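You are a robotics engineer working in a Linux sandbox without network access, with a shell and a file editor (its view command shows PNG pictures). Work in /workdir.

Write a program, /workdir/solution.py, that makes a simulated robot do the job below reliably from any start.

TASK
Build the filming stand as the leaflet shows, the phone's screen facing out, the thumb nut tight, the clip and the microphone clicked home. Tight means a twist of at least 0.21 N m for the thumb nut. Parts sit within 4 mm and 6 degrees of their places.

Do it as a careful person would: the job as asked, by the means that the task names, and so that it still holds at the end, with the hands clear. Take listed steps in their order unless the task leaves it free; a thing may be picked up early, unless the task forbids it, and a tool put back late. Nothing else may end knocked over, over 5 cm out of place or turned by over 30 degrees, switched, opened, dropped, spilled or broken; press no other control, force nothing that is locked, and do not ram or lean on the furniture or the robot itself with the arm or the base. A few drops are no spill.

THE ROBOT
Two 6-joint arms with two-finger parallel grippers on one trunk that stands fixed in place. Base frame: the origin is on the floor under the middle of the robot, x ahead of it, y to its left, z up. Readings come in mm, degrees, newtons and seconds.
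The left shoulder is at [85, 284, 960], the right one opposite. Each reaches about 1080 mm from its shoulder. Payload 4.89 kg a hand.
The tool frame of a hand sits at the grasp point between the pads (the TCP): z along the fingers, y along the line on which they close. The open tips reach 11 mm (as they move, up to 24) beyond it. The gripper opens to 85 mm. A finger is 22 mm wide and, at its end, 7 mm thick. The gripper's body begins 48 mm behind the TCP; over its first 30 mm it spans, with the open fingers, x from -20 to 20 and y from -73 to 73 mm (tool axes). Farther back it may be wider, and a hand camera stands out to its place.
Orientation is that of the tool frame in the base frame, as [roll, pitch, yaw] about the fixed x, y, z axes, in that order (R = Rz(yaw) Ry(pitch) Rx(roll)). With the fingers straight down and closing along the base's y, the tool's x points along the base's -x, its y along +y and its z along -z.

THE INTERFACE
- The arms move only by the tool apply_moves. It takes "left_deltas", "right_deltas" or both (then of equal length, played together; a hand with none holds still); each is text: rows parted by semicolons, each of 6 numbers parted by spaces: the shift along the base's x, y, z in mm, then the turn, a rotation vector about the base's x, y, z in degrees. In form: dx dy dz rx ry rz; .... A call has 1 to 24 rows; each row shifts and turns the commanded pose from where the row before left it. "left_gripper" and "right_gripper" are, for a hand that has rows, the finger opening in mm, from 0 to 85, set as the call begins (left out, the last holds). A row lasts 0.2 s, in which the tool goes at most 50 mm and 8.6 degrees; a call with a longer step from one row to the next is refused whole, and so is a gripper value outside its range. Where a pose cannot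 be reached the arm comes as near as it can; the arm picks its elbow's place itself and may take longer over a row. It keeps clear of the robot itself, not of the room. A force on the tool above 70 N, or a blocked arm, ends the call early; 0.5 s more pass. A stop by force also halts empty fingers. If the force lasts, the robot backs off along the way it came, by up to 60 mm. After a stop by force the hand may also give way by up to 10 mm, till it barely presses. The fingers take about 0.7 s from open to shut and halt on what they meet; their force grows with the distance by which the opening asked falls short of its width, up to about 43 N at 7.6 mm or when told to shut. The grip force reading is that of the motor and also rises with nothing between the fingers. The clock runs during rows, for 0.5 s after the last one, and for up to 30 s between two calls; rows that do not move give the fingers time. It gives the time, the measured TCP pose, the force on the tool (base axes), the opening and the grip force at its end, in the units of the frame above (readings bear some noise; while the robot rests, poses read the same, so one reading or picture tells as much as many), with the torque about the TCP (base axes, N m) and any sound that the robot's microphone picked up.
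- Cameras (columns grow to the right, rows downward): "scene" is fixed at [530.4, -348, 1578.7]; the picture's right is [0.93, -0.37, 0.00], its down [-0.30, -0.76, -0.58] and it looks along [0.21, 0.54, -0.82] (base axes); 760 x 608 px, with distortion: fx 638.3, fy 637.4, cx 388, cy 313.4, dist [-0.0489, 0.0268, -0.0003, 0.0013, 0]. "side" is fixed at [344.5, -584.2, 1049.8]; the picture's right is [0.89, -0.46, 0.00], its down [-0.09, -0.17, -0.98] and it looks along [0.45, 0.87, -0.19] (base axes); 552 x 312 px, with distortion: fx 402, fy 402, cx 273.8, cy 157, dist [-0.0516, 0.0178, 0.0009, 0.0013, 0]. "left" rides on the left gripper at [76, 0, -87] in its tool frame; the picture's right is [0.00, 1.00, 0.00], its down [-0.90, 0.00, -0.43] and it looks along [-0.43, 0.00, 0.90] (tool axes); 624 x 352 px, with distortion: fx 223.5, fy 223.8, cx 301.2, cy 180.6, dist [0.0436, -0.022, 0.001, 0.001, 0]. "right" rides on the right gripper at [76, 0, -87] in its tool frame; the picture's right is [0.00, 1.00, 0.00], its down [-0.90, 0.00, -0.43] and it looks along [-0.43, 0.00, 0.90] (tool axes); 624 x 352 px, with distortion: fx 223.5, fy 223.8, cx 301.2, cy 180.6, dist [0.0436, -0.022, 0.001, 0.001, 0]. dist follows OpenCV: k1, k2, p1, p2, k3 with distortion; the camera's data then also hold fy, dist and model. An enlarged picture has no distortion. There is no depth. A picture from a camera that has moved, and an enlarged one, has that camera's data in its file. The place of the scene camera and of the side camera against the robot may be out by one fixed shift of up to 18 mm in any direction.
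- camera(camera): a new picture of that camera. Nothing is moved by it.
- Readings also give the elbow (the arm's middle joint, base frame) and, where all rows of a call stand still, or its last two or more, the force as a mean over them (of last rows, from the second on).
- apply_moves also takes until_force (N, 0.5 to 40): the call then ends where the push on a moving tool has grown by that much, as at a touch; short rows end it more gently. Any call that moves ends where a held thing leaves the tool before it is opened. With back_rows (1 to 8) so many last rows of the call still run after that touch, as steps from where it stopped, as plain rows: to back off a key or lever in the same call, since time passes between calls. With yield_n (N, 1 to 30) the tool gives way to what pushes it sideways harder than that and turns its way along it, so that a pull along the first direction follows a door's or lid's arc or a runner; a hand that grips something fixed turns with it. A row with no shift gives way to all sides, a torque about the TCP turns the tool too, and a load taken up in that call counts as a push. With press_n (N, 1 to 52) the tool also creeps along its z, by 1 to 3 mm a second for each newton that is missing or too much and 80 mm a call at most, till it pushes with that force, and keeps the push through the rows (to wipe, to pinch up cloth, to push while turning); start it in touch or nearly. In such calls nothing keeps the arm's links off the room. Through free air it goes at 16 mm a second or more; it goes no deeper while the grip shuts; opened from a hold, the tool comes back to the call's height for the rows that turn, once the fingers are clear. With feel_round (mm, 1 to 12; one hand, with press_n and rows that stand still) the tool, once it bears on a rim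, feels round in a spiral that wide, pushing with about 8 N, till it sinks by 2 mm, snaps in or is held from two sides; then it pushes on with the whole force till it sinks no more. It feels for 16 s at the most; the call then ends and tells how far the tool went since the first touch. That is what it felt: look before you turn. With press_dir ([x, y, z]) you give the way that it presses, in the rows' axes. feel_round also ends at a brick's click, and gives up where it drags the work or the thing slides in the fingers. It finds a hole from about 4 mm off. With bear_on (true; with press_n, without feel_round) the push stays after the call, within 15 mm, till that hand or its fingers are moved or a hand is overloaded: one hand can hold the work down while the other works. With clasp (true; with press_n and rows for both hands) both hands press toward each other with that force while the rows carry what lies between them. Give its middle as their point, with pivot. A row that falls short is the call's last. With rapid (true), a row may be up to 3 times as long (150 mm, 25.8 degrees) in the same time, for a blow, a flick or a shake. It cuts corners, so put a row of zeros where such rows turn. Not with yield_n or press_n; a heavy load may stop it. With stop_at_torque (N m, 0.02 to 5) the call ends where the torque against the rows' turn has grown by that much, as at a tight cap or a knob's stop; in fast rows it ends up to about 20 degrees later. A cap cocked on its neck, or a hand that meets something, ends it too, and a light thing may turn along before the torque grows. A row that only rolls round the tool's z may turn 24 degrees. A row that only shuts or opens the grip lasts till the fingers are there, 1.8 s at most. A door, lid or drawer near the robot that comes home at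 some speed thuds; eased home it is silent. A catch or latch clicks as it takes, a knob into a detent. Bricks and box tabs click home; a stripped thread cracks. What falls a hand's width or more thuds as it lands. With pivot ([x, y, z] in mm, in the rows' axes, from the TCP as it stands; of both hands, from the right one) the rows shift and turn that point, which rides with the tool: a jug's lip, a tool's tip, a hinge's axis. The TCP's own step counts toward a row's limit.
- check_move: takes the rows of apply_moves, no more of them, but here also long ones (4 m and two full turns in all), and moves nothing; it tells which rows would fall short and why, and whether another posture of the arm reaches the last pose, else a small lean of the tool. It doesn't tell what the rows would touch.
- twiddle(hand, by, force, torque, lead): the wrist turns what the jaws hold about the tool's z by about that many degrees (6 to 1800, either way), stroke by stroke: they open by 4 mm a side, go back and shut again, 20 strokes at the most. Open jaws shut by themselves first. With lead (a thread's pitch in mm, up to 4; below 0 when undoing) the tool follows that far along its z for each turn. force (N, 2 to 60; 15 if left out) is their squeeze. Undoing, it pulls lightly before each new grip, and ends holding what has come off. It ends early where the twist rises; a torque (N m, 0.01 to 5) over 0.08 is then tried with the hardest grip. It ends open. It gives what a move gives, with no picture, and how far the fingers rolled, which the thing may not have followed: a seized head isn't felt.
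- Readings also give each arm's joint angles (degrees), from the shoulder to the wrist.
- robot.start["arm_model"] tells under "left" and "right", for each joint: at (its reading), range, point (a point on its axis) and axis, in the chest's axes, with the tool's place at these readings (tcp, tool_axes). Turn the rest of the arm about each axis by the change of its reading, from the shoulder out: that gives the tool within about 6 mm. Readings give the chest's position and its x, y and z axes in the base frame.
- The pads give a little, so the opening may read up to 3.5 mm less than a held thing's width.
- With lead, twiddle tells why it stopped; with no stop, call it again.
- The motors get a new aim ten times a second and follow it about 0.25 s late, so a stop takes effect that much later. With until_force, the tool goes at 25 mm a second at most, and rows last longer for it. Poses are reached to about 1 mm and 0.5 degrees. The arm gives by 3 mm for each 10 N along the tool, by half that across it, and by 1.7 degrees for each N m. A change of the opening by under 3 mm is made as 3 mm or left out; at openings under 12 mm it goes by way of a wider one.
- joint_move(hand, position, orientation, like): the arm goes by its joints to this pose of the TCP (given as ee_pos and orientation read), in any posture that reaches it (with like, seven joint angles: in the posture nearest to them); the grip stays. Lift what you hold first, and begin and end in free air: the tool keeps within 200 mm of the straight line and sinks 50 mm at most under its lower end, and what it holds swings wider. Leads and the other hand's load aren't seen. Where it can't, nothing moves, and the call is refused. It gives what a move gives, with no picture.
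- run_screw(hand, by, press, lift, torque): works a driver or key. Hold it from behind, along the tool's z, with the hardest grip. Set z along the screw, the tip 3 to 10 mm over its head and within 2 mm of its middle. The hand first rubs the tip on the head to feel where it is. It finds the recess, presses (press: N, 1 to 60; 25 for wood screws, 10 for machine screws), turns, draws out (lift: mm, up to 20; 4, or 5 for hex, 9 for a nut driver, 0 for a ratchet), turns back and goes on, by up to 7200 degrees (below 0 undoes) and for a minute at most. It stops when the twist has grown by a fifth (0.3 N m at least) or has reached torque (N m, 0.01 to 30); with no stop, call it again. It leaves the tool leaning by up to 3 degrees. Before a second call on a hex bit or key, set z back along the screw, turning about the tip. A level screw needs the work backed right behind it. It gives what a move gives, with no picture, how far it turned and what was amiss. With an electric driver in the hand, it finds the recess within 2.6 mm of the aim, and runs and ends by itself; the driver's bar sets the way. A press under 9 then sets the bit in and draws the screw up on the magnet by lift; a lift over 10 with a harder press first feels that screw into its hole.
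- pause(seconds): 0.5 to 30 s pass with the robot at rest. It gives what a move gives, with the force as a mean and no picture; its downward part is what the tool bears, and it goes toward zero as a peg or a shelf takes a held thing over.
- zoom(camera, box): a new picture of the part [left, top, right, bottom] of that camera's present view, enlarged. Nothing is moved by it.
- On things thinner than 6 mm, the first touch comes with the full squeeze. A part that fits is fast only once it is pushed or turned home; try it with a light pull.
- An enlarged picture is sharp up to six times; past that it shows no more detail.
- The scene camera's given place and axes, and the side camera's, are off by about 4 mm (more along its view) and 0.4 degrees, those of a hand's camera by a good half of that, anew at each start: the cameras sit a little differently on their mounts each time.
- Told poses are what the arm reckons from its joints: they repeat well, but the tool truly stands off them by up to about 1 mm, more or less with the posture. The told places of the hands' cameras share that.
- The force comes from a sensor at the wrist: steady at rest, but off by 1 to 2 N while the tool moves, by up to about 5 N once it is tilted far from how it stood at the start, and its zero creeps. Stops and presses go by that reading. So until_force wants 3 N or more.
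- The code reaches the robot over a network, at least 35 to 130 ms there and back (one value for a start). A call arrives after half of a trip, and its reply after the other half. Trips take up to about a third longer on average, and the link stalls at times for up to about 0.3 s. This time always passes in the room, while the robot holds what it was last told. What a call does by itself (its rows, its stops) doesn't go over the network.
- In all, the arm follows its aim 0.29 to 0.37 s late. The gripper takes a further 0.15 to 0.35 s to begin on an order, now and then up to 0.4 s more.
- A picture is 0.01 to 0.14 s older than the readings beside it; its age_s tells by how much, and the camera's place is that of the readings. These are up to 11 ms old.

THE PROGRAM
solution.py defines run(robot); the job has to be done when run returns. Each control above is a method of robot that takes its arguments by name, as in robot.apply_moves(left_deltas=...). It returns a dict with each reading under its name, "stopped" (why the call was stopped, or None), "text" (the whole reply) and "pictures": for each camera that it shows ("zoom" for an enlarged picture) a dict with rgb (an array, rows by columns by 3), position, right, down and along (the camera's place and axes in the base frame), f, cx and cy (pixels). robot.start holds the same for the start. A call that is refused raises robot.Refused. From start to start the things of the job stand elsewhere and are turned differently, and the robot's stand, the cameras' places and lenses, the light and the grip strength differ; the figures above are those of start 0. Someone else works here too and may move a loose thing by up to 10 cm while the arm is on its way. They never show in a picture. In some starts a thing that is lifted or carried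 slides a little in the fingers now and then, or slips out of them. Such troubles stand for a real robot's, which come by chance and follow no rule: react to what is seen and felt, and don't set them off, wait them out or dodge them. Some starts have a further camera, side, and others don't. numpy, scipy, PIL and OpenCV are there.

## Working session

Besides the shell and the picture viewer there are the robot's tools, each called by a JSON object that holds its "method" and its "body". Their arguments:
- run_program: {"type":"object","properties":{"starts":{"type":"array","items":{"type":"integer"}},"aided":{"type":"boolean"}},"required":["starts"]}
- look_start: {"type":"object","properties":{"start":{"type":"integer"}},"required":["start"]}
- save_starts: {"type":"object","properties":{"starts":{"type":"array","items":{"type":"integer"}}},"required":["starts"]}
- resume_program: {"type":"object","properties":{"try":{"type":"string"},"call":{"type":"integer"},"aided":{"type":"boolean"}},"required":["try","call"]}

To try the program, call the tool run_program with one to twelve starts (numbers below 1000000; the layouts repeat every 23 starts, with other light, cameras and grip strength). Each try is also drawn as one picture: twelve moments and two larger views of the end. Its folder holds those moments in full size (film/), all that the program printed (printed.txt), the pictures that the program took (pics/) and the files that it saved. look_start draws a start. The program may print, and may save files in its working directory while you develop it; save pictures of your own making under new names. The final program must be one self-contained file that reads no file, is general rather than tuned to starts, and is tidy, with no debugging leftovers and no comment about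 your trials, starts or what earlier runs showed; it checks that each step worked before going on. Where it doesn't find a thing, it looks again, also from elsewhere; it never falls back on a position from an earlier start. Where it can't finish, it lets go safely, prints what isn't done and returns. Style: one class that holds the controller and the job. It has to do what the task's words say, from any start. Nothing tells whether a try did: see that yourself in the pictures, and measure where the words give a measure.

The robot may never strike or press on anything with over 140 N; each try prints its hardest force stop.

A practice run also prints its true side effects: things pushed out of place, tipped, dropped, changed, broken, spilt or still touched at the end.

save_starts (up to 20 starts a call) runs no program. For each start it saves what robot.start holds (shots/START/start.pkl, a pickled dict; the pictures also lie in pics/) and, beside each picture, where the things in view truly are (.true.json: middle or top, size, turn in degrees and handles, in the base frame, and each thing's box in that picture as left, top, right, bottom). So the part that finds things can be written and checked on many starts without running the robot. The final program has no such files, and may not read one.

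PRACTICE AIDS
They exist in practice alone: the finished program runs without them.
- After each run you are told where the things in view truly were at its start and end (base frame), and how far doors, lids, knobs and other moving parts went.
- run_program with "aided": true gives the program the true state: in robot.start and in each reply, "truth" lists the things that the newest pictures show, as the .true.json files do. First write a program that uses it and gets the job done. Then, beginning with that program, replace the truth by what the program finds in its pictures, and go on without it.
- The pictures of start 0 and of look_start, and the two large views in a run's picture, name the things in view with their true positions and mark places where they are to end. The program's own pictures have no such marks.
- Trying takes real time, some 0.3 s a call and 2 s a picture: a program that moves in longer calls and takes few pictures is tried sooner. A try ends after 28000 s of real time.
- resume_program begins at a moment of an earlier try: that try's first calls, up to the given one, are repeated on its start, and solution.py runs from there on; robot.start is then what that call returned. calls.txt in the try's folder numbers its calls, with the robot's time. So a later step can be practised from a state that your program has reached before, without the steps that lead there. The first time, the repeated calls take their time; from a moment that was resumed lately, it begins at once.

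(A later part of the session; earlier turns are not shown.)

```bash
cd /workdir; cat src/f_find.py; sed -n 283,324p src/z_job.py
```

```text
# ---------------------------------------------------------------- finding things

TABLE_HEIGHT = 740.0
# Ranges of hue, saturation and brightness, the table's colour counting as white.
PALE, DARK = ((-140, 220), (0, 0.25), (0.45, 9)), ((-140, 220), (0, 0.25), (0, 0.72))
COLOURS = {
    'base': DARK, 'cradle': DARK, 'mic': DARK, 'pole': PALE, 'leaflet': PALE,
    'light': ((-140, 220), (0, 0.7), (0.2, 9)),
    'bar': ((-140, -50), (0.04, 0.25), (0.3, 9)), 'bank': ((-35, 26), (0.15, 0.8), (0.3, 9)),
    'nut': ((12, 36), (0.6, 9), (0, 9)), 'clip': ((61, 105), (0.4, 9), (0, 9)),
    'foam': ((-75, -35), (0.3, 9), (0, 9)), 'battery': ((135, 190), (0.25, 9), (0, 0.85)),
    'filter': ((38, 62), (0.55, 9), (0, 9)), 'rest': ((42, 72), (0.15, 0.85), (0, 9)),
    'phone': ((-140, 220), (0, 0.6), (0, 9))}
# Points inside each thing at which its colour is looked for; the first one leads the search.
CORES = {
    'base': [(0, 0, 9), (60, 40, 9), (-60, 40, 9), (60, -40, 9), (-60, -40, 9)],
    'bank': [(0, 0, 30), (32, 0, 30), (-32, 0, 30)], 'pole': [(0, 0, 60), (0, 0, 20), (0, 0, 105)],
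    'bar': [(0, 0, 6), (50, 25, 6), (-50, 25, 6), (95, 25, 6), (-95, 25, 6)],
    'nut': [(0, 0, 9), (10, 0, 12), (-10, 0, 12), (0, 10, 12), (0, -10, 12)],
    'cradle': [(0, 0, 15), (0, 9.5, 55), (0, 9.5, 90), (50, 0, 20), (-50, 0, 20)],
    'phone': [(0, 0, 35)], 'clip': [(0, -3, 7), (8, -8, 7), (-8, -8, 7)],
    'light': [(0, 0, 20), (0, -8, 62)], 'battery': [(0, 0, 25), (0, 0, 12), (0, 0, 45)],
    'filter': [(0, 0, 40), (22, 0, 50), (-22, 0, 50)], 'mic': [(0, 0, 35), (0, 0, 7), (0, 0, 50)],
    'foam': [(0, 0, 22), (0, 0, 36)], 'leaflet': [(0, 0, 130), (100, 0, 280), (190, 0, 280)],
    'rest': [(0, 0, 14), (45, 29, 14), (-45, 29, 14), (45, -30, 14), (-45, -30, 14)]}
# The turn about z after which a thing looks the same; 0 for round things.
PERIODS = {name: 360 for name in CORES} | {'nut': 0, 'mic': 0, 'foam': 0} | dict.fromkeys(
    ('bank', 'pole', 'battery', 'filter'), 180)


def grid(xs, ys, z=0.0):
    return np.stack(np.broadcast_arrays(xs[None, :], ys[:, None], z), -1)


def find_table(views, cell=6.0):
    """Pose and contrast of the table top: the rectangle that is brighter than all around it."""
    axis = np.arange(-2100, 2100, cell)
    points = grid(axis, axis, TABLE_HEIGHT)
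    slopes = np.zeros((len(axis), len(axis), 2), np.float32)
    for view in views:
        light = np.log(sample(view.tone.min(2), project(view, points)[0]) + 20)
        seen = cv2.erode(in_sight(view, points).astype(np.uint8), np.ones((7, 7)))
        slope = np.stack(np.gradient(cv2.GaussianBlur(light, (0, 0), 1.5))[::-1], -1)
        slopes += seen[..., None] * slope / (np.linalg.norm(slope, axis=-1, keepdims=True) + 0.05)
    length, depth = (SHAPES['table'].corners.max(0)[:2] / cell).round().astype(int)
    middle, best = len(axis) / 2, (0.0, None)
    for angle in np.arange(-180, 0, 1.0):
        warp = cv2.getRotationMatrix2D((middle, middle), angle, 1)
        turned = cv2.warpAffine(slopes, warp, slopes.shape[:2]) @ warp[:, :2].T.astype(np.float32)
        ends = cv2.boxFilter(turned[..., 0], -1, (1, 2 * depth), normalize=False)
        sides = cv2.boxFilter(turned[..., 1], -1, (2 * length, 1), normalize=False)
        score = (np.roll(ends, length, 1) - np.roll(ends, -length, 1)
                 + np.roll(sides, depth, 0) - np.roll(sides, -depth, 0))
        row, column = np.unravel_index(score.argmax(), score.shape)
        if score.max() > best[0]:
            best = score.max(), turn('z', angle) @ shift(axis[column], axis[row], TABLE_HEIGHT)
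    return best[1], best[0] / (4 * (length + depth))


def table_white(view, table):
    """The colour of the table top in a view."""
    points = place(table, grid(np.arange(-650, 650, 20), np.arange(-340, 340, 20))).reshape(-1, 3)
    points = points[in_sight(view, points)]
    return np.median(sample(view.tone, project(view, points)[0]), axis=0) if len(points) > 200 else None


def colour_at(view, pixels):
    """Hue, saturation and brightness against the table's colour."""
    red, green, blue = np.moveaxis(sample(view.tone, pixels) / view.white + 0.08, -1, 0)
    mean, x, y = (red + green + blue) / 3, red - green, (red + green) / 2 - blue
    return np.stack([(np.degrees(np.arctan2(y, x)) + 140) % 360 - 140, np.hypot(x, y) / mean, mean - 0.08], -1)


def has_colour(name, view, pixels):
    colour, (low, high) = colour_at(view, pixels), np.transpose(COLOURS[name])
    return ((colour >= low) & (colour <= high)).all(-1)


def edge_map(view, scale, tolerance):
    """Strength of the edges of eight directions near each pixel, and the map's pixels per picture pixel.

    scale: the picture's pixels per millimetre; tolerance: how near (mm) an edge has to be.
    """
    shrink = min(1.0, 0.7 ** np.round(np.log(scale * tolerance / 2.5) / -np.log(0.7)))
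    size = 2 * int(np.clip(round(scale * shrink * tolerance), 1, 4)) + 1
    if (shrink, size) not in view.maps:
        tone = cv2.resize(view.tone, None, fx=shrink, fy=shrink, interpolation=cv2.INTER_AREA)
        dx, dy = (cv2.Sobel(tone, cv2.CV_32F, i, 1 - i) / 8 for i in (1, 0))
        contrast = np.sqrt((dx * dx + dy * dy).mean(2)) / (tone.mean(2) + 25)
        angle = np.arctan2(2 * (dx * dy).sum(2), (dx * dx - dy * dy).sum(2))
        floor = 0.012 + 2 * np.median(contrast)
        strength = contrast ** 2 / (contrast ** 2 + floor ** 2)
        strength *= (contrast / (cv2.dilate(contrast, np.ones((3, 3))) + 1e-9)) ** 2
        disc = cv2.getStructuringElement(cv2.MORPH_ELLIPSE, (size, size))
        layers = np.stack([cv2.dilate(strength * np.cos(angle - np.float32(i * np.pi / 4)).clip(0) ** 2, disc)
                           for i in range(8)], -1)
        view.maps[shrink, size] = (255 * (layers - 0.35 * np.roll(layers, 4, -1)).clip(0)).astype(np.uint8)
    return view.maps[shrink, size], shrink


def edge_templates(shape, eyes, count=48):
    """For each eye (in the shape's frame): rows of (point, tangent) spread over the edges in sight."""
    rays = unit(eyes - shape.middle)
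    keys = (np.round(np.degrees(np.arccos(rays[:, 2])) / 15) * 100
            + np.round(np.degrees(np.arctan2(rays[:, 1], rays[:, 0])) / 15) % 24).astype(int)
    keys, index = np.unique(keys, return_inverse=True)
    for key in set(keys) - set(shape.templates):
        ray = (turn('z', 15 * (key % 100) + 0.5) @ turn('y', 15 * (key // 100) + 0.5))[:3, 2]
        rows = visible(shape, shape.middle + 500 * ray)
        length = np.cumsum(shape.weight[rows] * np.linalg.norm(np.cross(shape.tangent[rows], ray), axis=1))
        rows = rows[np.searchsorted(length, (np.arange(count) + 0.5) / count * length[-1])]
        shape.templates[key] = np.c_[shape.point[rows], shape.tangent[rows]].astype(np.float32)
    return np.array([shape.templates[key] for key in keys])[index]


def open_depth(view, name):
    """Per pixel, the depth up to which neither the robot nor another known thing is in the way."""
    depths = view.cover.copy()
    for other, pose in without(view.things, name).items():
        for solid, _ in SHAPES[other].bodies:
            pixels, depth = project(view, place(pose, solid.corners))
            if depth.min() > 20:
                mask = cv2.fillConvexPoly(np.zeros(depths.shape, np.uint8), contour(pixels), 1) > 0
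                depths[mask] = np.minimum(depths[mask], max(depth.min() - 15, 0.6 * depth.max()))
    depths[[0, -1]] = depths[:, [0, -1]] = 0
    return depths


def view_evidence(name, poses, view, depths, tolerance):
    """For each pose: how well a view bears it out (0 to 1), and how much that view counts."""
    in_camera = (inverse(view.camera) @ poses).astype(np.float32)
    rows = edge_templates(SHAPES[name], inverse(in_camera)[:, :3, 3])
    back = in_camera[:, :3, :3].swapaxes(1, 2)
    points, tangents = rows[..., :3] @ back + in_camera[:, None, :3, 3], rows[..., 3:] @ back
    depth = np.maximum(points[..., 2], 1)
    flat = points[..., :2] / depth[..., None]
    along = tangents[..., :2] - flat * tangents[..., 2:]
    direction = (np.arctan2(along[..., 1], along[..., 0]) * (8 / np.pi) + 12.5).astype(int) % 8
    pixels = (view.centre + view.f * flat).astype(np.float32)
    seen = depth < sample(depths, pixels)
    if not seen.any():
        return np.zeros(len(poses)), np.zeros(len(poses))
    scale = view.f / np.median(depth[seen][::7])
    layers, shrink = edge_map(view, scale, tolerance)
    column, row = (((pixels[..., i] + 0.5) * shrink).clip(0, layers.shape[1 - i] - 1).astype(int) for i in (0, 1))
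    edges = (layers[row, column, direction] * seen).sum(1) / (255 * seen.sum(1).clip(1))
    pixels, depth = project(view, place(poses, CORES[name]))
    shown = depth < sample(depths, pixels)
    colour = ((has_colour(name, view, pixels) & shown).sum(1) + 0.25) / (shown.sum(1) + 0.5)
    return edges * (0.3 + 0.7 * np.minimum(1.4 * colour, 1)), seen.mean(1) ** 2 * min(scale, 2.0)


def evidence(name, poses, views, tolerance=1.5, keep=None):
    """How well the views bear out each pose of a thing, and how much of it they show.

    With keep, poses that fall behind are dropped view by view, down to that many.
    """
    total, weight, alive = np.zeros(len(poses)), np.zeros(len(poses)), np.arange(len(poses))
    for view in views:
        depths = open_depth(view, name)
        for part in np.array_split(alive, len(alive) // 20000 + 1):
            score, share = view_evidence(name, poses[part], view, depths, tolerance)
            total[part] += score * share
            weight[part] += share
        if keep and len(alive) > keep:
            outlook = (total[alive] + 0.15) / (weight[alive] + 0.3)
            alive = alive[outlook >= min(np.quantile(outlook, 0.6), 0.4)]
    scores = np.zeros(len(poses))
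    scores[alive] = total[alive] / (weight[alive] + 0.15)
    return scores, weight


def resting_poses(name):
    """The ways in which a part can lie on z = 0; the way it is mounted comes first if it can stand so."""
    shape, period = SHAPES[name], PERIODS[name]
    corners = shape.corners - np.average(shape.boxes[:, :3], axis=0, weights=shape.boxes[:, 3:6].prod(1))
    downs, poses = [], []
    for down in sorted(convex(corners).planes[:, :3], key=lambda normal: normal[2]):
        if period == 0:
            down = np.array([np.hypot(*down[:2]), 0, down[2]])
        axis = unit(np.cross(down, (0, 0, -1)) + (0, 1e-9, 0))
        pose = from_twist(np.r_[0, 0, 0, axis * np.degrees(np.arccos(np.clip(-down[2], -1, 1)))])
        around = np.arange(90, 450, 30 if period else 180)
        tipped = turn('z', around) @ turn('x', 5) @ turn('z', -around) @ pose
        stable = place(tipped, corners)[..., 2].min(1).max() < place(pose, corners)[:, 2].min()
        twins = (down, down * [-1, -1, 1]) if period == 180 else (down,)
        if stable and all(twin @ other < 0.96 for twin in twins for other in downs):
            downs.append(down)
            poses.append(shift(z=-place(pose, shape.corners)[:, 2].min()) @ pose)
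    return poses


RESTING = {name: resting_poses(name) for name in CORES if name != 'leaflet'}


def table_poses(name, resting, spots, views, cell):
    """Poses of a thing at those spots (x, y) where the views show its colour and some edges."""
    core = place(resting, CORES[name][0])
    points = np.c_[spots, np.full(len(spots), TABLE_HEIGHT + core[2])]
    votes, weight = np.zeros(len(spots)), np.zeros(len(spots))
    for view in views:
        pixels, depth = project(view, points)
        seen = depth < sample(open_depth(view, name), pixels)
        if seen.any():
            scale = view.f / np.median(depth[seen])
            nearby = pixels[:, None] + 4 * scale * np.array([(0, 0), (1, 0), (-1, 0), (0, 1), (0, -1)])
            layers, shrink = edge_map(view, scale, cell)
            busy = cv2.dilate(layers.max(2), np.ones((int(24 * scale * shrink) + 1,) * 2)) > 110
            votes += seen * has_colour(name, view, nearby).any(1) * (0.5 + 0.5 * sample(busy, pixels * shrink))
            weight += seen
    share = votes / (weight + 0.3)
    best = np.argsort(-share)[:4000]
    best = best[share[best] > 0.55]
    upright = lean(resting) < 1 or lean(resting) > 179
    period = PERIODS[name] if upright else 360
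    radius = np.linalg.norm(place(resting, SHAPES[name].corners)[:, :2] - core[:2], axis=1).max()
    yaws = np.arange(0, max(period, 1), min(np.degrees(1.4 * cell / radius), 15))
    return (shift(*points[best].T[:, :, None]) @ turn('z', yaws) @ shift(*-core) @ resting).reshape(-1, 4, 4)


LEVEL = np.array([4, 4, 0.1, 0.05, 0.05, 6])
TIPPED = np.array([4, 4, 0.5, 1, 1, 6])
SLOTTED = np.array([3, 3, 0.2, 2, 2, 1.5])
SLOT_PARTS = ('phone', 'filter')
# How things are laid out, if not simply upright on the table.
AS_LAID_OUT = {'leaflet': [shift(z=3) @ turn('x', -29.5)], 'mic': RESTING['mic'][:2], 'phone': [], 'filter': []}


def play(name, pose):
    """How far a loose thing may be off a pose found for it."""
    if name in SLOT_PARTS and lean(pose) < 20:
        return SLOTTED
    return TIPPED if lean(pose) > 1 else LEVEL


def best_pose(name, poses, views, spread, cell, mounts=None):
    """The pose near one of some rough ones that the views bear out best, and its score."""
    if not len(poses):
        return None, 0.0
    shape = SHAPES[name]
    scores = evidence(name, poses, views, 0.8 * cell, keep=1000)[0]
    order = np.argsort(-scores)[:300]
    order = order[scores[order] >= 0.75 * scores.max()]
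    marks = place(poses[order], shape.corners[spread_out(shape.corners, 6)])
    found, free = [], np.ones(len(order), bool)
    while free.any() and len(found) < 6:
        i = free.argmax()
        free &= np.linalg.norm(marks - marks[i], axis=-1).max(1) > 2.2 * cell
        found.append(guess(name, poses[order[i]], spread, views))
        fit(found[-1:], mounts, reach=cell)
    poses = np.array([item.pose for item in found])
    scores, shown = evidence(name, poses, views, 0.5 * cell)
    scores += np.array([item.support for item in found]) * shown / (shown + 0.2)
    return poses[scores.argmax()], scores.max() / 2


def slot_poses(rest):
    """Poses of a flat thing that stands in either slot of the rest."""
    along, across, facing, tipped = np.array(
        list(product(range(-45, 46, 3), (-20, 20), (0, 180), (-3, 0, 3))), float).T
    return rest @ shift(along, across, 6) @ turn('x', tipped) @ turn('z', facing)


def screen_votes(pose, view):
    """From 1, where a view plainly shows the phone's screen to be in front, to -1 for its blue back."""
    eye = view.camera[:3, 3]
    facing = -unit(place(inverse(pose), eye) - SHAPES['phone'].middle)[1]
    spots = grid(np.linspace(-66, 66, 12), np.linspace(30, 63, 5), -3.7 * np.sign(facing))
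    points = place(pose, spots.reshape(-1, 3)[:, [0, 2, 1]])
    seen = in_sight(view, points) & unblocked(points, eye, without(view.things, 'phone'))
    if abs(facing) < 0.35 or seen.mean() < 0.3:
        return 0.0
    red, _, blue = (sample(view.tone, project(view, points[seen])[0]) / view.white).T
    return facing * seen.mean() * np.clip(1 - np.percentile(blue - red, 80) / 0.03, -1, 1)


def camera_shift(view, names):
    """The sideways shift of a view's camera that lays some known things onto their images."""
    steps = np.arange(-27.0, 28, 1.5)
    shifts = shift(*grid(steps, steps).reshape(-1, 3).T)
    total = 0
    for name in names:
        poses = view.camera @ inverse(shifts) @ inverse(view.camera) @ view.things[name]
        total += evidence(name, poses, [view], 2.5)[0] * np.linalg.norm(SHAPES[name].half) ** 0.5
    return shifts[np.argmax(total)]


def find_clutter(views, table, cell=10.0):
    """Boxes (table frame) around whatever else stands on the table: what all views show as not bare."""
    heights = np.arange(8, 150, 12.0)
    local = np.stack([grid(np.arange(-650, 651, cell), np.arange(-340, 341, cell), z) for z in heights])
    points = place(table, local.reshape(-1, 3))
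    taken, bare = np.zeros(len(points)), np.zeros(len(points))
    for view in views:
        pixels, depth = project(view, points)
        eye = place(inverse(table), view.camera[:3, 3])
        behind = eye + (local - eye) * eye[2] / (eye[2] - local[..., 2:])
        on_table = (np.abs(behind[..., :2]) < SHAPES['table'].half[:2] - 15).all(-1).ravel()
        seen = on_table & (sample(open_depth(view, None), pixels) > depth + 300)
        _, saturation, brightness = colour_at(view, pixels).T
        plain = (saturation < 0.17) & (brightness > 0.5)
        taken += seen & ~plain
        bare += seen & plain
    filled = ((taken >= 2) & (bare <= 0.2 * taken)).reshape(local.shape[:3])
    tops = (filled * (heights[:, None, None] + 12)).max(0) * filled[:4].any(0)
    count, labels = cv2.connectedComponents((tops > 0).astype(np.uint8))
    clutter = []
    for label in range(1, count):
        middles, half = local[0][labels == label], tops[labels == label] / 2
        if filled[:, labels == label].sum() >= 25:
            sizes = np.full((len(half), 2), cell)
            clutter.append(obstacle(np.c_[middles[:, :2], half, sizes, half, sizes[:, 0]]))
    return clutter
        for view in views:
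            view.things, view.white = self.things, self.whites[view.source]
        fixed, views = views[0], views[:0:-1]
        for name in SEARCH_ORDER:
            pose, score = self.search(name, views, mounts=AS_TOLD if name in SEARCH_ORDER[:3] else None)
            if score > FOUND:
                self.things[name] = pose
            if name == 'rest':
                self.calibrate(views)
            if name == 'clip':
                self.correct([fixed], {'scene': camera_shift(fixed, without(self.things, 'leaflet'))})
                views.append(fixed)
                self.calibrate(views)
        self.calibrate(views)
        self.clutter = find_clutter(views, self.table)

    def look_for(self, name, around=None):
        """Looks from new sides for a part that isn't where it was thought to be, in any pose."""
        self.things.pop(name, None)
        views = []
        middles = [around] * 2 if around is not None else []
        for middle in middles + [place(self.table, (x, -130, 0)) for x in (-430, -150, 130, -430, -150, 130)]:
            area = grid(np.linspace(-130, 130, 4) + middle[0], np.linspace(-130, 130, 4) + middle[1], TABLE_HEIGHT)
            hands = sorted(HANDS, key=lambda hand: np.linalg.norm(place(SIDE[hand], ARM_FOOT) - middle))
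            eyes = [view.camera[:3, 3] for view in views]
            for hand in hands:
                if self.go_and_watch(hand, area.reshape(-1, 3), (280, 350, 430, 550), (40, 55, 70, 85), eyes):
                    views.insert(0, self.panorama(hand))
                    break
            if len(views) >= 2:
                near = around if len(views) == 2 else None
                pose, score = self.search(name, views[:4], near, 250, fallen=True)
                if score > FOUND + 0.1:
                    self.things[name] = pose
                    return
        raise RuntimeError(f'the {name} is nowhere to be seen')

    def notice_changes(self, hand, name):
        """Checks a part and its neighbours from above; tells whether any of them has been moved."""
        views, here, changed = [self.view(hand, [(0, 0, 1, 1)])], self.things[name][:3, 3], False
        for other in SEARCH_ORDER[1:]:
            pose = self.things.get(other)
```

```bash
cd /workdir; sed -n 1,60p runs/016_start7/log.txt | cut -c1-170; echo ...; sed -n '170,300p' runs/016_start7/log.txt | cut -c1-170
```

```text
  13   12    8 go_and_watch left -> True 
  19   21   18 go_and_watch left -> True 
  24   25   22 go_and_watch right -> True 
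  29   30   26 go_and_watch right -> True 
  33   63   26 take_stock [7] -> None 
  33   64   26 choose_site -> None 
  33   64   26 bring bank
  33   64   26   carry <bank right #24 seat>
  33   65   26     go_and_watch left -> True 
  33   65   26     pick_up <bank right #24 seat>
  37   89   66       notice_changes right -> False 
  38   89   66       fit1 bank r sup 0.74/112 [ 0.8  0.3  0.   0.   0.  -0.1] err [ 0.5 -0.7  0.1] yaw -0.4 tilt 0.0/0
  46  100   79     pick_up -> True F [ 0.2  0.  -2.1] w 21.9/45
  46  100   79     put_on <bank right #24 seat>
  51  110   87       fit2 bank lrs sup 0.85/393 [ 0.6  0.  -0.2  0.1 -0.  -0.1] err [ 0.1 -0.3  0.9] yaw -0.3 tilt 0.4/0
  51  110   87       fit2 base lrs sup 0.69/1344 [ 0.5 -0.1  0.3 -0.   0.  -0. ] err [-0.2 -0.6  1.8] yaw -0.3 tilt 0.1/0
  56  116   91       fit3 bank lrs sup 0.80/391 [ 0.1  0.  -0.2  0.   0.   0.1] err [-0.7 -0.7  1.2] yaw -0.2 tilt 0.3/0
  56  116   91       fit3 base lrsr sup 0.68/1407 [ 0.1 -0.1  0.3  0.  -0.1 -0.1] err [-0.2 -0.5  2.1] yaw -0.4 tilt 0.0/0
  63  127  102       lower [ 623.1 -596.3  756.6] -> 0.27 F [-0.3  0.8  2.2] w 21.9/45
  63  127  102       ease right -> None F [-0.3  0.8  2.2] w 21.9/45
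  68  131  105       fit4 bank lrs sup 0.76/278 [-0.1  0.4  0.3  0.1 -0.  -0.3] err [0.1 0.4 0.9] yaw 0.4 tilt 0.1/0
  68  131  105       fit4 base lrs sup 0.68/1155 [-0.1 -0.3  0.1 -0.   0.   0.1] err [-0.  -0.3  2.2] yaw -0.3 tilt 0.1/0
  68  131  105       offset bank -> [-0.   0.6  0.2  0.1 -0.1 -0.4] 
  68  131  105 bring pole
  68  132  105   carry <pole right #18 seat>
  68  132  105     go_and_watch left -> True 
  68  132  105     pick_up <pole right #18 seat>
  72  137  112       notice_changes right -> False 
  73  138  112       fit5 pole r sup 0.68/329 [ 0.2  0.5  0.   0.  -0.   0.1] err [ 0.  -0.1  0.3] yaw -0.4 tilt 0.1/0
  82  149  127     pick_up -> True F [-0.6  0.6  0.8] w 24.0/45
  82  149  127     put_on <pole right #18 seat>
  86  155  131       fit6 pole lrs sup 0.47/573 [ 0.   0.   1.6 -0.   0.3 -0.1] err [-0.6 -0.5  4.5] yaw -0.3 tilt 0.3/0
  86  155  131       fit6 base lrs sup 0.69/914 [-0.2  0.3  0.3  0.1  0.   0.1] err [-0.2 -0.7  2.4] yaw -0.3 tilt 0.1/0
  91  161  135       fit7 pole lrs sup 0.64/595 [ 0.   0.   3.   0.  -0.   0.1] err [-0.2  0.   1.3] yaw -0.3 tilt 0.3/0
  91  161  135       fit7 base lrsr sup 0.70/1150 [ 0.  -0.2  0.3 -0.   0.1 -0.1] err [-0.1 -0.5  2.7] yaw -0.3 tilt 0.1/0
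  98  174  147       lower [ 602.5 -659.   757.2] -> 0.12 F [ 0.1 -0.2  1.7] w 24.0/45
  98  174  147       ease right -> None F [ 0.1 -0.2  1.7] w 24.0/45
 103  179  151       fit8 pole lrs sup 0.60/1036 [ 0.1 -0.1  0.1 -0.  -0.1 -0. ] err [-0.6  0.1  1.4] yaw -0.4 tilt 0.0/0
 103  179  151       fit8 base lrs sup 0.73/768 [ 0.2 -0.2  0.  -0.   0.   0.1] err [-0.3 -0.3  2.7] yaw -0.3 tilt 0.1/0
 103  179  151       offset pole -> [-0.1  0.1  0.1 -0.  -0.1 -0.1] 
 103  179  151 bring nut
 103  179  151 bring cradle
 103  179  151 bring clip
 103  179  151 bring light
 103  179  151 bring battery
 103  179  151 bring mic
 103  179  151 bring foam
 103  180  151 bring bar
 103  180  151   carry <bar right #24 seat>
 103  180  151     go_and_watch left -> True 
 103  180  151     pick_up <bar right #24 seat>
 106  186  159       notice_changes right -> False 
 107  187  159       fit9 bar r sup 0.65/570 [ 0.1 -0.1  0.1  0.  -0.  -0.1] err [ 0.1 -0.7  0.2] yaw -0.1 tilt 0.1/0
 116  197  174     pick_up -> True F [ 0.2 -0.4 -0.3] w 32.0/45
 116  197  174     put_on <bar right #24 seat>
 121  207  180       fit10 bar lrs sup 0.75/1469 [ 0.9 -0.  -0.5  0.3 -0.  -0.1] err [-0.  -0.1  1.3] yaw -0.1 tilt 0.6/1
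 121  207  180       fit10 pole lrs sup 0.58/737 [-0.8 -0.5  0.1 -0.2 -0.1 -0.3] err [0.1 0.5 1.2] yaw -0.7 tilt 0.1/0
 126  212  185       fit11 bar lrs sup 0.73/1461 [ 0.1 -0.  -0.4  0.   0.1 -0. ] err [0.2 0.3 1.3] yaw 0.1 tilt 0.1/0
 126  212  185       fit11 pole lrsr sup 0.60/771 [ 0.2  0.  -0.   0.2 -0.1  0.3] err [-0.1  0.4  1.3] yaw -0.4 tilt 0.1/0
 129  219  191       lower [ 610.7 -635.2  877.1] -> -0.11 F [0.1 0.  1.5] w 32.0/45
...
 324  682  630       lower [ 489.8 -635.3  910.1] -> 0.34 F [ 0.2 -0.2  1.7] w 38.1/44
 324  682  630       ease right -> None F [ 0.2 -0.2  1.7] w 38.1/44
 329  687  633       fit36 battery lrs sup 0.89/155 [ 0.1  0.1  0.9 -0.3 -0.2 -0.4] err [0.5 0.5 1.8] yaw -0.2 tilt 0.4/0
 329  687  633       fit36 light lrs sup 0.54/1225 [-0.2  0.5 -0.1 -0.   0.1  0.3] err [0.1 0.5 1.6] yaw 0.5 tilt 0.5/0
 329  687  633       offset battery -> [ 0.3 -0.4  1.  -0.2 -0.3 -0.7] 
 329  687  633 bring filter
 329  687  633   carry <filter right #24 seat>
 329  688  633     go_and_watch left -> True 
 329  688  633     pick_up <filter right #24 seat>
 333  695  644       notice_changes right -> True 
 333  695  644     pick_up -> False 
 333  695  644   carry -> False 
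 333  696  644   carry <filter right #24 seat>
 333  697  644     go_and_watch left -> True 
 333  697  644     pick_up <filter right #24 seat>
 336  699  648       notice_changes right -> False 
 337  700  648       fit37 filter r sup 0.67/110 [-0.2 -0.3 -0.   1.1 -0.2  0.2] err [-14.8 -25.8  -0.1] yaw 0.2 tilt 2.5/3
 341  708  656     pick_up -> True F [ 0.6 -0.4 -0.1] w 2.7/39
 341  708  656     put_on <filter right #24 seat>
 345  714  660       fit38 filter lrs sup 0.27/269 [ 1.8  0.3 -1.2  0.5  0.9  0.7] err [-30.1   9.8   2.1] yaw -0.7 tilt 0.6/1
 345  714  660       fit38 light lrs sup 0.56/1381 [ 0.2  1.4 -0.2  0.2  0.1  0.2] err [-0.4 -0.2  1.5] yaw 0.4 tilt 0.5/0
 350  721  664       fit39 filter lrs sup 0.25/277 [-1.2  0.1 -1.1  0.3  3.7 -0.6] err [-31.7  10.2   1.7] yaw -0.0 tilt 3.1/1
 350  721  664       fit39 light lrsr sup 0.55/1822 [ 0.2 -0.2 -0.2  0.2  0.1 -0. ] err [-0.5  0.   1.4] yaw 0.4 tilt 0.6/0
 357  734  674       lower [ 500.  -604.   909.8] -> 35.05 F [-0.5  0.   1.4] w 2.7/40
 357  734  674       ease right -> None F [-0.5  0.   1.4] w 2.7/40
 358  737  676       lower [ 500.1 -603.9  909.8] -> 33.15 F [-0.6  0.   0.3] w 2.7/40
 358  737  676       ease right -> None F [-0.6  0.   0.3] w 2.7/40
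 359  740  677       lower [ 499.8 -603.5  909.8] -> 31.35 F [-0.3  0.7  0.2] w 2.7/40
 363  745  679       fit40 filter lrs sup 0.24/278 [-0.3 -0.1 -2.2 -0.7  0.7 -0.3] err [-33.2  11.2  -1.2] yaw 0.9 tilt 0.6/9
 363  745  679       fit40 light lrsr sup 0.54/1853 [-0.5 -0.1 -0.5  0.   0.1 -0.1] err [0.7 0.5 0.9] yaw 0.2 tilt 0.4/1
 366  752  685       lower [ 500.3 -603.6  909.3] -> 34.52 F [-0.3  0.4  1.2] w 2.7/39
 366  752  685       ease right -> None F [-0.3  0.4  1.2] w 2.7/39
 367  755  686       lower [ 500.2 -603.4  909.3] -> 31.82 F [-0.5  0.2  0.9] w 2.7/40
 367  755  686       ease right -> None F [-0.5  0.2  0.9] w 2.7/40
 368  759  688       lower [ 500.1 -603.5  909.3] -> 30.82 F [-0.1  0.3 -0.1] w 2.7/39
 372  764  690       fit41 filter lrs sup 0.30/276 [ 0.1  0.  -2.3  0.9  0.5  0.7] err [-35.   11.8  -3.6] yaw -0.9 tilt 1.2/18
 372  764  690       fit41 light lrsr sup 0.53/1826 [-0.3  0.5 -0.1  0.2  0.1 -0.3] err [-0.5  0.1  0.8] yaw -0.1 tilt 0.0/1
 374  770  695       lower [ 500.2 -604.   909.2] -> 33.06 F [-0.3 -0.4  0.4] w 2.7/40
 374  770  695       ease right -> None F [-0.3 -0.4  0.4] w 2.7/40
 375  773  696       lower [ 499.5 -603.3  909.2] -> 30.75 F [-0.7 -0.2  0.8] w 2.7/40
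 375  773  696       ease right -> None F [-0.7 -0.2  0.8] w 2.7/40
 376  776  697       lower [ 499.3 -602.8  909.2] -> 29.54 F [-0.2 -0.6  1.2] w 2.7/40
 380  781  700       fit42 filter lrs sup 0.20/272 [-0.5 -0.2 -0.3 -1.3  0.4 -0.8] err [-35.8  11.7  -6.5] yaw 1.0 tilt 0.9/23
 380  781  700       fit42 light lrsr sup 0.55/1840 [-1.1  0.3 -0.1  0.   0.   0.3] err [0.6 0.7 0.8] yaw 0.2 tilt 0.0/1
 385  792  708       lower [ 500.2 -603.4  909.1] -> 31.24 F [-0.4  0.   0.7] w 2.7/40
 385  792  708       ease right -> None F [-0.4  0.   0.7] w 2.7/40
 386  795  709       lower [ 500.  -602.8  909.1] -> 29.64 F [-0.6  0.3  1. ] w 2.7/40
 386  795  709       ease right -> None F [-0.6  0.3  1. ] w 2.7/40
 387  799  711       lower [ 499.3 -602.1  909.1] -> 27.83 F [-0.1  0.   0.1] w 2.7/40
 387  799  711     put_on -> False 
 388  801  712     put_down <filter right #24 seat> [ 408.5 -787.   746. ]
 392  810  717       fit43 filter lrs sup 0.28/200 [-0.7 -0.2 -0.5 -0.2  0.2  0.3] err [-19.1 -32.5 -10.9] yaw -1.0 tilt 1.9/32
 395  816  722       ease right -> None F [0.4 0.4 0.8] w 2.7/40
 397  818  725   carry -> False 
 397  818  725   carry <filter right #25 seat>
 397  819  725     go_and_watch left -> True 
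 397  819  725     pick_up <filter right #25 seat>
 400  822  729       notice_changes right -> False 
 401  823  729       fit44 filter r sup 0.46/108 [ 0.4 -1.5 -0.   0.3 -1.7  0.9] err [-25.5 -49.3  -0.1] yaw 1.1 tilt 4.2/6
 411  833  744     pick_up -> False 
 411  833  744   carry -> False 
 411  833  744   carry <filter right #23 seat>
 411  834  744     go_and_watch left -> True 
 411  834  744     pick_up <filter right #23 seat>
 414  836  748       notice_changes right -> False 
 415  837  748       fit45 filter r sup 0.68/95 [ 0.6  1.4  0.   0.  -0.5 -0.7] err [-24.9 -47.9  -0.1] yaw 0.4 tilt 4.6/6
 420  843  758     pick_up -> False 
 420  843  758   carry -> False 
 420  843  758   carry <filter right #26 seat>
 420  844  758     go_and_watch left -> True 
 420  844  758     pick_up <filter right #26 seat>
 423  846  761       notice_changes right -> False 
 424  847  761       fit46 filter r sup 0.68/94 [-0.4 -0.1 -0.   0.2 -0.9  0.1] err [-25.3 -48.   -0.1] yaw 0.5 tilt 5.6/6
 434  856  776     pick_up -> False 
 434  856  776   carry -> False 
 434  856  776   carry <filter right #22 seat>
 434  857  776     go_and_watch left -> True 
 434  857  776     pick_up <filter right #22 seat>
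 438  863  786       notice_changes right -> True 
 438  863  786     pick_up -> False 
 438  863  786   carry -> False 
 438  864  786   carry <filter right #22 seat>
 438  864  786     go_and_watch left -> True 
 438  864  786     pick_up <filter right #22 seat>
 442  871  796       notice_changes right -> True 
 442  871  796     pick_up -> False 
 442  871  796   carry -> False 
 442  871  796   carry <filter right #22 seat>
 442  872  796     go_and_watch left -> True 
 442  872  796     pick_up <filter right #22 seat>
 446  879  805       notice_changes right -> True 
 446  879  805     pick_up -> False 
 446  879  805   carry -> False 
 448  885  815 park left -> True 
 450  890  821 park right -> True 
```

```bash
cd /workdir; python -c "
import cv2,numpy as np
a=cv2.imread('runs/016_start7/fit037.jpg');b=cv2.imread('runs/016_start7/fit038.jpg')
import glob
print(sorted(glob.glob('runs/016_start7/pics/*'))[-60::4])
w=max(a.shape[1],b.shape[1])
p=lambda x:np.pad(x,((0,0),(0,w-x.shape[1]),(0,0)))
cv2.imwrite('dev/o.png',np.vstack([p(a),p(b)]))"; ls runs/016_start7 | grep -v fit
```

```text
['runs/016_start7/pics/369_zoom.json', 'runs/016_start7/pics/373_zoom.json', 'runs/016_start7/pics/380_zoom.json', 'runs/016_start7/pics/384_zoom.json', 'runs/016_start7/pics/386_zoom.json', 'runs/016_start7/pics/399_zoom.json', 'runs/016_start7/pics/407_zoom.json', 'runs/016_start7/pics/409_zoom.json', 'runs/016_start7/pics/416_zoom.json', 'runs/016_start7/pics/428_zoom.json', 'runs/016_start7/pics/430_zoom.json', 'runs/016_start7/pics/439_zoom.json', 'runs/016_start7/pics/454_zoom.json', 'runs/016_start7/pics/463_zoom.json', 'runs/016_start7/pics/482_zoom.json']
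calls.txt
film
film.png
log.txt
pics
printed.txt
solution.py
state_bank_33.pkl
state_bar_103.pkl
state_battery_299.pkl
state_clip_225.pkl
state_cradle_168.pkl
state_filter_329.pkl
state_light_271.pkl
state_nut_134.pkl
state_phone_199.pkl
state_pole_68.pkl
```

View /workdir/dev/o.png

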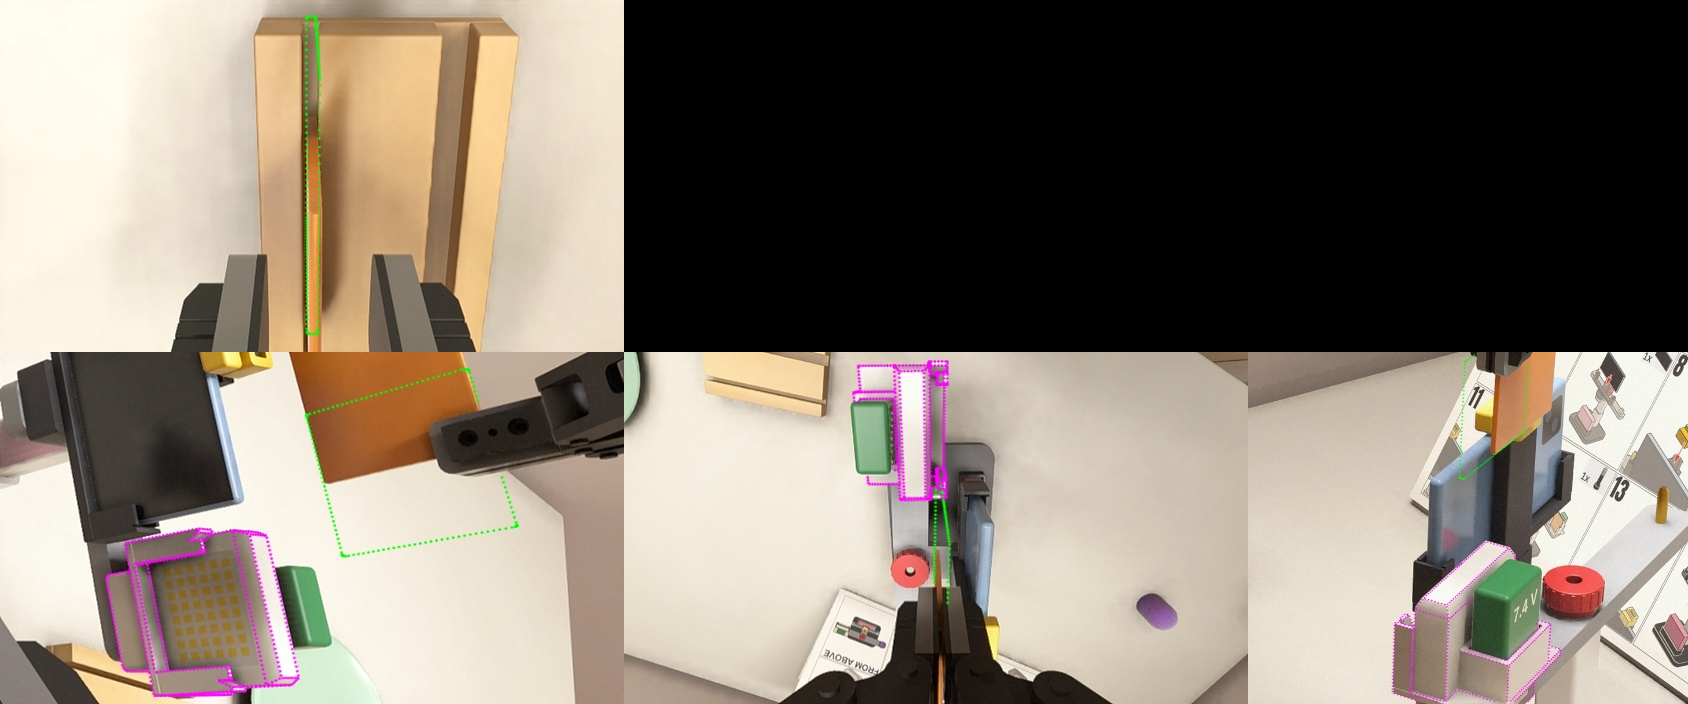

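```bash
cd /workdir; grep -n -A16 "bring nut" runs/016_start7/log.txt | tail -n 5 | cut -c1-200; grep -n -i "twiddle\|tighten\|offset\|press_home\|heard" runs/016_start7/log.txt | cut -c1-330; cat src/g_plan.py | sed -n 1,135p; cat runs/016_start7/printed.txt
```

```text
77- 160  262  236       lower [ 603.4 -659.4  888.9] -> 7.73 F [-0.6  0.2  1. ] w 32.0/44
78- 160  262  236       ease right -> None F [-0.6  0.2  1. ] w 32.0/44
79- 161  334  236       >> twiddle fingers rolled: 950.0 | strokes: 6
80- 162  399  304       >> twiddle fingers rolled: 900.0 | strokes: 6
81- 163  439  370       >> twiddle fingers rolled: 308.0 | strokes: 4 | stopped: the twist at the wrist rose to the torque asked for
23:  68  131  105       offset bank -> [-0.   0.6  0.2  0.1 -0.1 -0.4] 
40: 103  179  151       offset pole -> [-0.1  0.1  0.1 -0.  -0.1 -0.1] 
64: 134  224  195       offset bar -> [-0.3  0.2 -0.   0.1  0.2  0.2] 
79: 161  334  236       >> twiddle fingers rolled: 950.0 | strokes: 6
80: 162  399  304       >> twiddle fingers rolled: 900.0 | strokes: 6
81: 163  439  370       >> twiddle fingers rolled: 308.0 | strokes: 4 | stopped: the twist at the wrist rose to the torque asked for
82: 163  439  409       tighten right -> False F [-0.4  0.3  0. ] w 47.9/0
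85: 168  443  412       offset nut -> [ 0.3 -0.3 -0.1 -0.5 -0.4 -0. ] 
102: 199  487  453       offset cradle -> [ 0.2 -0.3  0.7 -0.1  0.   0. ] 
121: 225  529  492       offset phone -> [ 0.3  0.1  0.4  0.3  0.1 -0.1] 
135: 263  596  544       >> apply_moves heard: snap
136: 263  596  546       press_home right -> True F [-1.   0.8 28. ] w 28.1/45
140: 271  607  552       offset clip -> [-0.   0.   0.7 -0.1  0.1  0.2] 
157: 299  646  590       offset light -> [-0.2  1.8  0.6  0.1 -0.1  0.8] 
174: 329  687  633       offset battery -> [ 0.3 -0.4  1.  -0.2 -0.3 -0.7] 


# ---------------------------------------------------------------- keeping clear

def fixtures(*limits):
    return [obstacle(rounded_box(wall(*box))[None]) for box in limits]


TRUNK = fixtures(((-110, 210), (-550, 550), (0, 800)), ((-70, 130), (-80, 80), (800, 1900)))
# In the table's frame: its top, the walls behind and beside it, and room for door fittings.
ROOM = fixtures(((-700, 700), (-370, 400), (-700, 0)), ((-2000, 2000), (360, 900), (-700, 2000)),
                ((-1300, -686), (-2500, 900), (-700, 2000)), ((-1300, -620), (-2500, -480), (100, 420)))
UNSURVEYED = fixtures(((-700, 700), (-355, 400), (0, 150)), ((-700, 700), (-60, 400), (0, 280)))
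LINK_MARGIN = 12.0
LINK_COUNT = sum(map(len, LINK_BALLS))


def arm_gap(hand, joints, tool_balls, things):
    """Least gap, per posture, between an arm and the things or its own upper links."""
    centres, radii = arm_balls(hand, joints, tool_balls)
    upper, outer = len(LINK_BALLS[0]) + len(LINK_BALLS[1]) - 4, np.r_[LINK_COUNT - 2, LINK_COUNT - 1, -1]
    own = (np.linalg.norm(centres[..., outer, None, :] - centres[..., None, :upper, :], axis=-1)
           - radii[outer, None] - radii[:upper]).min((-1, -2))
    return np.minimum.reduce([
        own, clearance(centres[..., :LINK_COUNT, :], radii[:LINK_COUNT] + LINK_MARGIN, things),
        clearance(centres[..., LINK_COUNT:, :], radii[LINK_COUNT:], things)])


def arm_obstacle(hand, joints, margin=15.0):
    """An arm in one or more postures as a thing to keep clear of."""
    coarse = np.array([[0, -42, -25, 38], [0, 42, -25, 38], [0, -35, -70, 38], [0, 35, -70, 38], [75, 0, -96, 32]])
    centres, radii = arm_balls(hand, np.atleast_2d(joints), coarse)
    radii = np.tile(radii + margin, len(centres))[:, None]
    return obstacle(np.c_[centres.reshape(-1, 3), np.tile(radii, 4)]), np.eye(4)


def strain(joints):
    """Cost of postures near the ends of the arm's range."""
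    slack = np.minimum((joints - JOINT_RANGE[0]) / [20, 20, 25, 20, 30, 30],
                       (JOINT_RANGE[1] - joints) / [20, 20, 6, 20, 30, 30])
    return np.nan_to_num(((1 - slack).clip(0) ** 2 + 3 * (1 - 2.5 * slack).clip(0) ** 2).sum(-1), nan=np.inf)


def subdivide(hand, postures, step=12.0):
    """Postures along straight lines in joint space, the tool moving about a step (mm) between them."""
    path = [postures[0]]
    for start, end in zip(postures, postures[1:]):
        tools = tool_pose(hand, np.linspace(start, end, 6))
        length = np.linalg.norm(np.diff(tools[:, :3, 3], axis=0), axis=1).sum()
        path += list(np.linspace(start, end, int((length + 3 * np.abs(end - start).max()) / step) + 2)[1:])


def raised(hand, joints, tool_balls, height, inward):
    """The posture with the tool lifted till all of it is over a height, and drawn toward the arm."""
    tool = tool_pose(hand, joints)
    rise = max(0.0, height - (place(tool, tool_balls[:, :3])[:, 2] - tool_balls[:, 3]).min())
    way = unit(place(SIDE[hand], ARM_FOOT)[:2] - tool[:2, 3])
    pulls = np.arange(inward, inward + 300, 15.0)
    postures = joints_for(hand, shift(*(pulls * way[:, None]), rise) @ tool)
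    postures = postures[~np.isnan(postures[:, 0])]
    return postures[0] if len(postures) else joints


def plan_path(hand, start, goal, tool_balls, things, height, margin=15.0):
    """Postures that lead from start to goal clear of the things, travelling over a height; or None."""
    ends = arm_gap(hand, np.array([start, goal]), tool_balls, things)

    def free(postures, to_goal=True, from_start=True):
        path = subdivide(hand, postures)
        steps = np.arange(len(path))
        needed = np.full(len(path), margin)
        if from_start:
            needed = np.minimum(needed, ends[0] - 1 + 0.5 * steps)
        if to_goal:
            needed = np.minimum(needed, ends[1] - 1 + 0.5 * steps[::-1])
        return (arm_gap(hand, path, tool_balls, things) >= needed).all()

    if np.linalg.norm(np.diff(tool_pose(hand, np.array([start, goal]))[:, :3, 3], axis=0)) < 120 and free([start, goal]):
        return subdivide(hand, [start, goal])
    lifts = list(product((0, 70, 140, 230), (0, 100, 220)))
    leaving = [raised(hand, start, tool_balls, height + more, inward) for more, inward in lifts]
    coming = [raised(hand, goal, tool_balls, height + more, inward) for more, inward in lifts]
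    for first, last in zip(leaving, coming):
        if free([start, first, last, goal]):
            return subdivide(hand, [start, first, last, goal])
    leaving = [via for via in leaving if free([start, via], to_goal=False)] + [start]
    coming = [via for via in coming if free([via, goal], from_start=False)] + [goal]
    chance = np.random.default_rng(0)
    for attempt in range(250):
        first, last = leaving[chance.integers(len(leaving))], coming[chance.integers(len(coming))]
        middle = first + chance.random(6) * (last - first) + chance.normal(0, attempt / 10, 6)
        route = [start, first, middle.clip(JOINT_RANGE[0] + 1, JOINT_RANGE[1] - 1), last, goal]
        if arm_gap(hand, route[2], tool_balls, things) >= margin and free(route):
            return subdivide(hand, route)
    return None


def thin_out(poses):
    """Leaves so many of a dense list of poses that each step fits into a row; starts and ends gently."""
    steps = np.array([pose_step(start, end) for start, end in zip(poses, poses[1:])])
    rows = np.maximum(np.linalg.norm(steps[:, :3], axis=1) / 36, np.linalg.norm(steps[:, 3:], axis=1) / 7.5)
    done = np.cumsum(rows)
    rows *= 1 + np.exp(-done) + np.exp(done - done[-1])
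    done = np.r_[0, np.cumsum(rows + 1e-6)]
    places = np.interp(np.linspace(0, done[-1], int(done[-1]) + 2)[1:], done, np.arange(len(done)))
    index = places.astype(int).clip(None, len(steps) - 1)
    return [apply_step(poses[i], steps[i] * (at - i)) for i, at in zip(index, places)]


def past_balls(points, eye, centres, radii):
    """Which points no ball hides from the eye."""
    outside = np.linalg.norm(centres - eye, axis=1) > radii
    centres, radii = centres[outside], radii[outside]
    rays, lengths = unit(points - eye), np.linalg.norm(points - eye, axis=1)
    along = (rays @ (centres - eye).T).clip(0, lengths[:, None])
    return (np.linalg.norm(eye + along[..., None] * rays[:, None] - centres, axis=-1) > radii).all(1)


def viewpoints(hand, target, distances, elevations):
    """Postures in which the hand's camera looks at a point, and the camera's poses."""
    far, high, around, roll = np.array(
        list(product(distances, elevations, range(0, 360, 15), (0, 45, -45, 90, -90, 180))), float).T
    cameras = (shift(*target) @ turn('z', around) @ turn('x', -90 - high) @ shift(z=-far)
               @ turn('z', roll) @ turn('x', -8))
    joints = joints_for(hand, cameras @ inverse(HAND_CAMERA))
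    valid = ~np.isnan(joints[:, 0])
    return joints[valid], cameras[valid]


def parking_postures(hand):
    """Postures with the tool hanging down beside or before the shoulder."""
    x, y, z = np.array(list(product((200, 300, 400, 500), (-150, -300, -450, -600, -750), (1050, 1170, 1290))), float).T
    joints = joints_for(hand, SIDE[hand] @ shift(x, y, z) @ DOWN @ SIDE[hand])
    return joints[~np.isnan(joints[:, 0])]
Stopped: the filter would not go on. Not mounted: filter, mic, foam
mounted 9 calls 450 real 890 cpu 67
```

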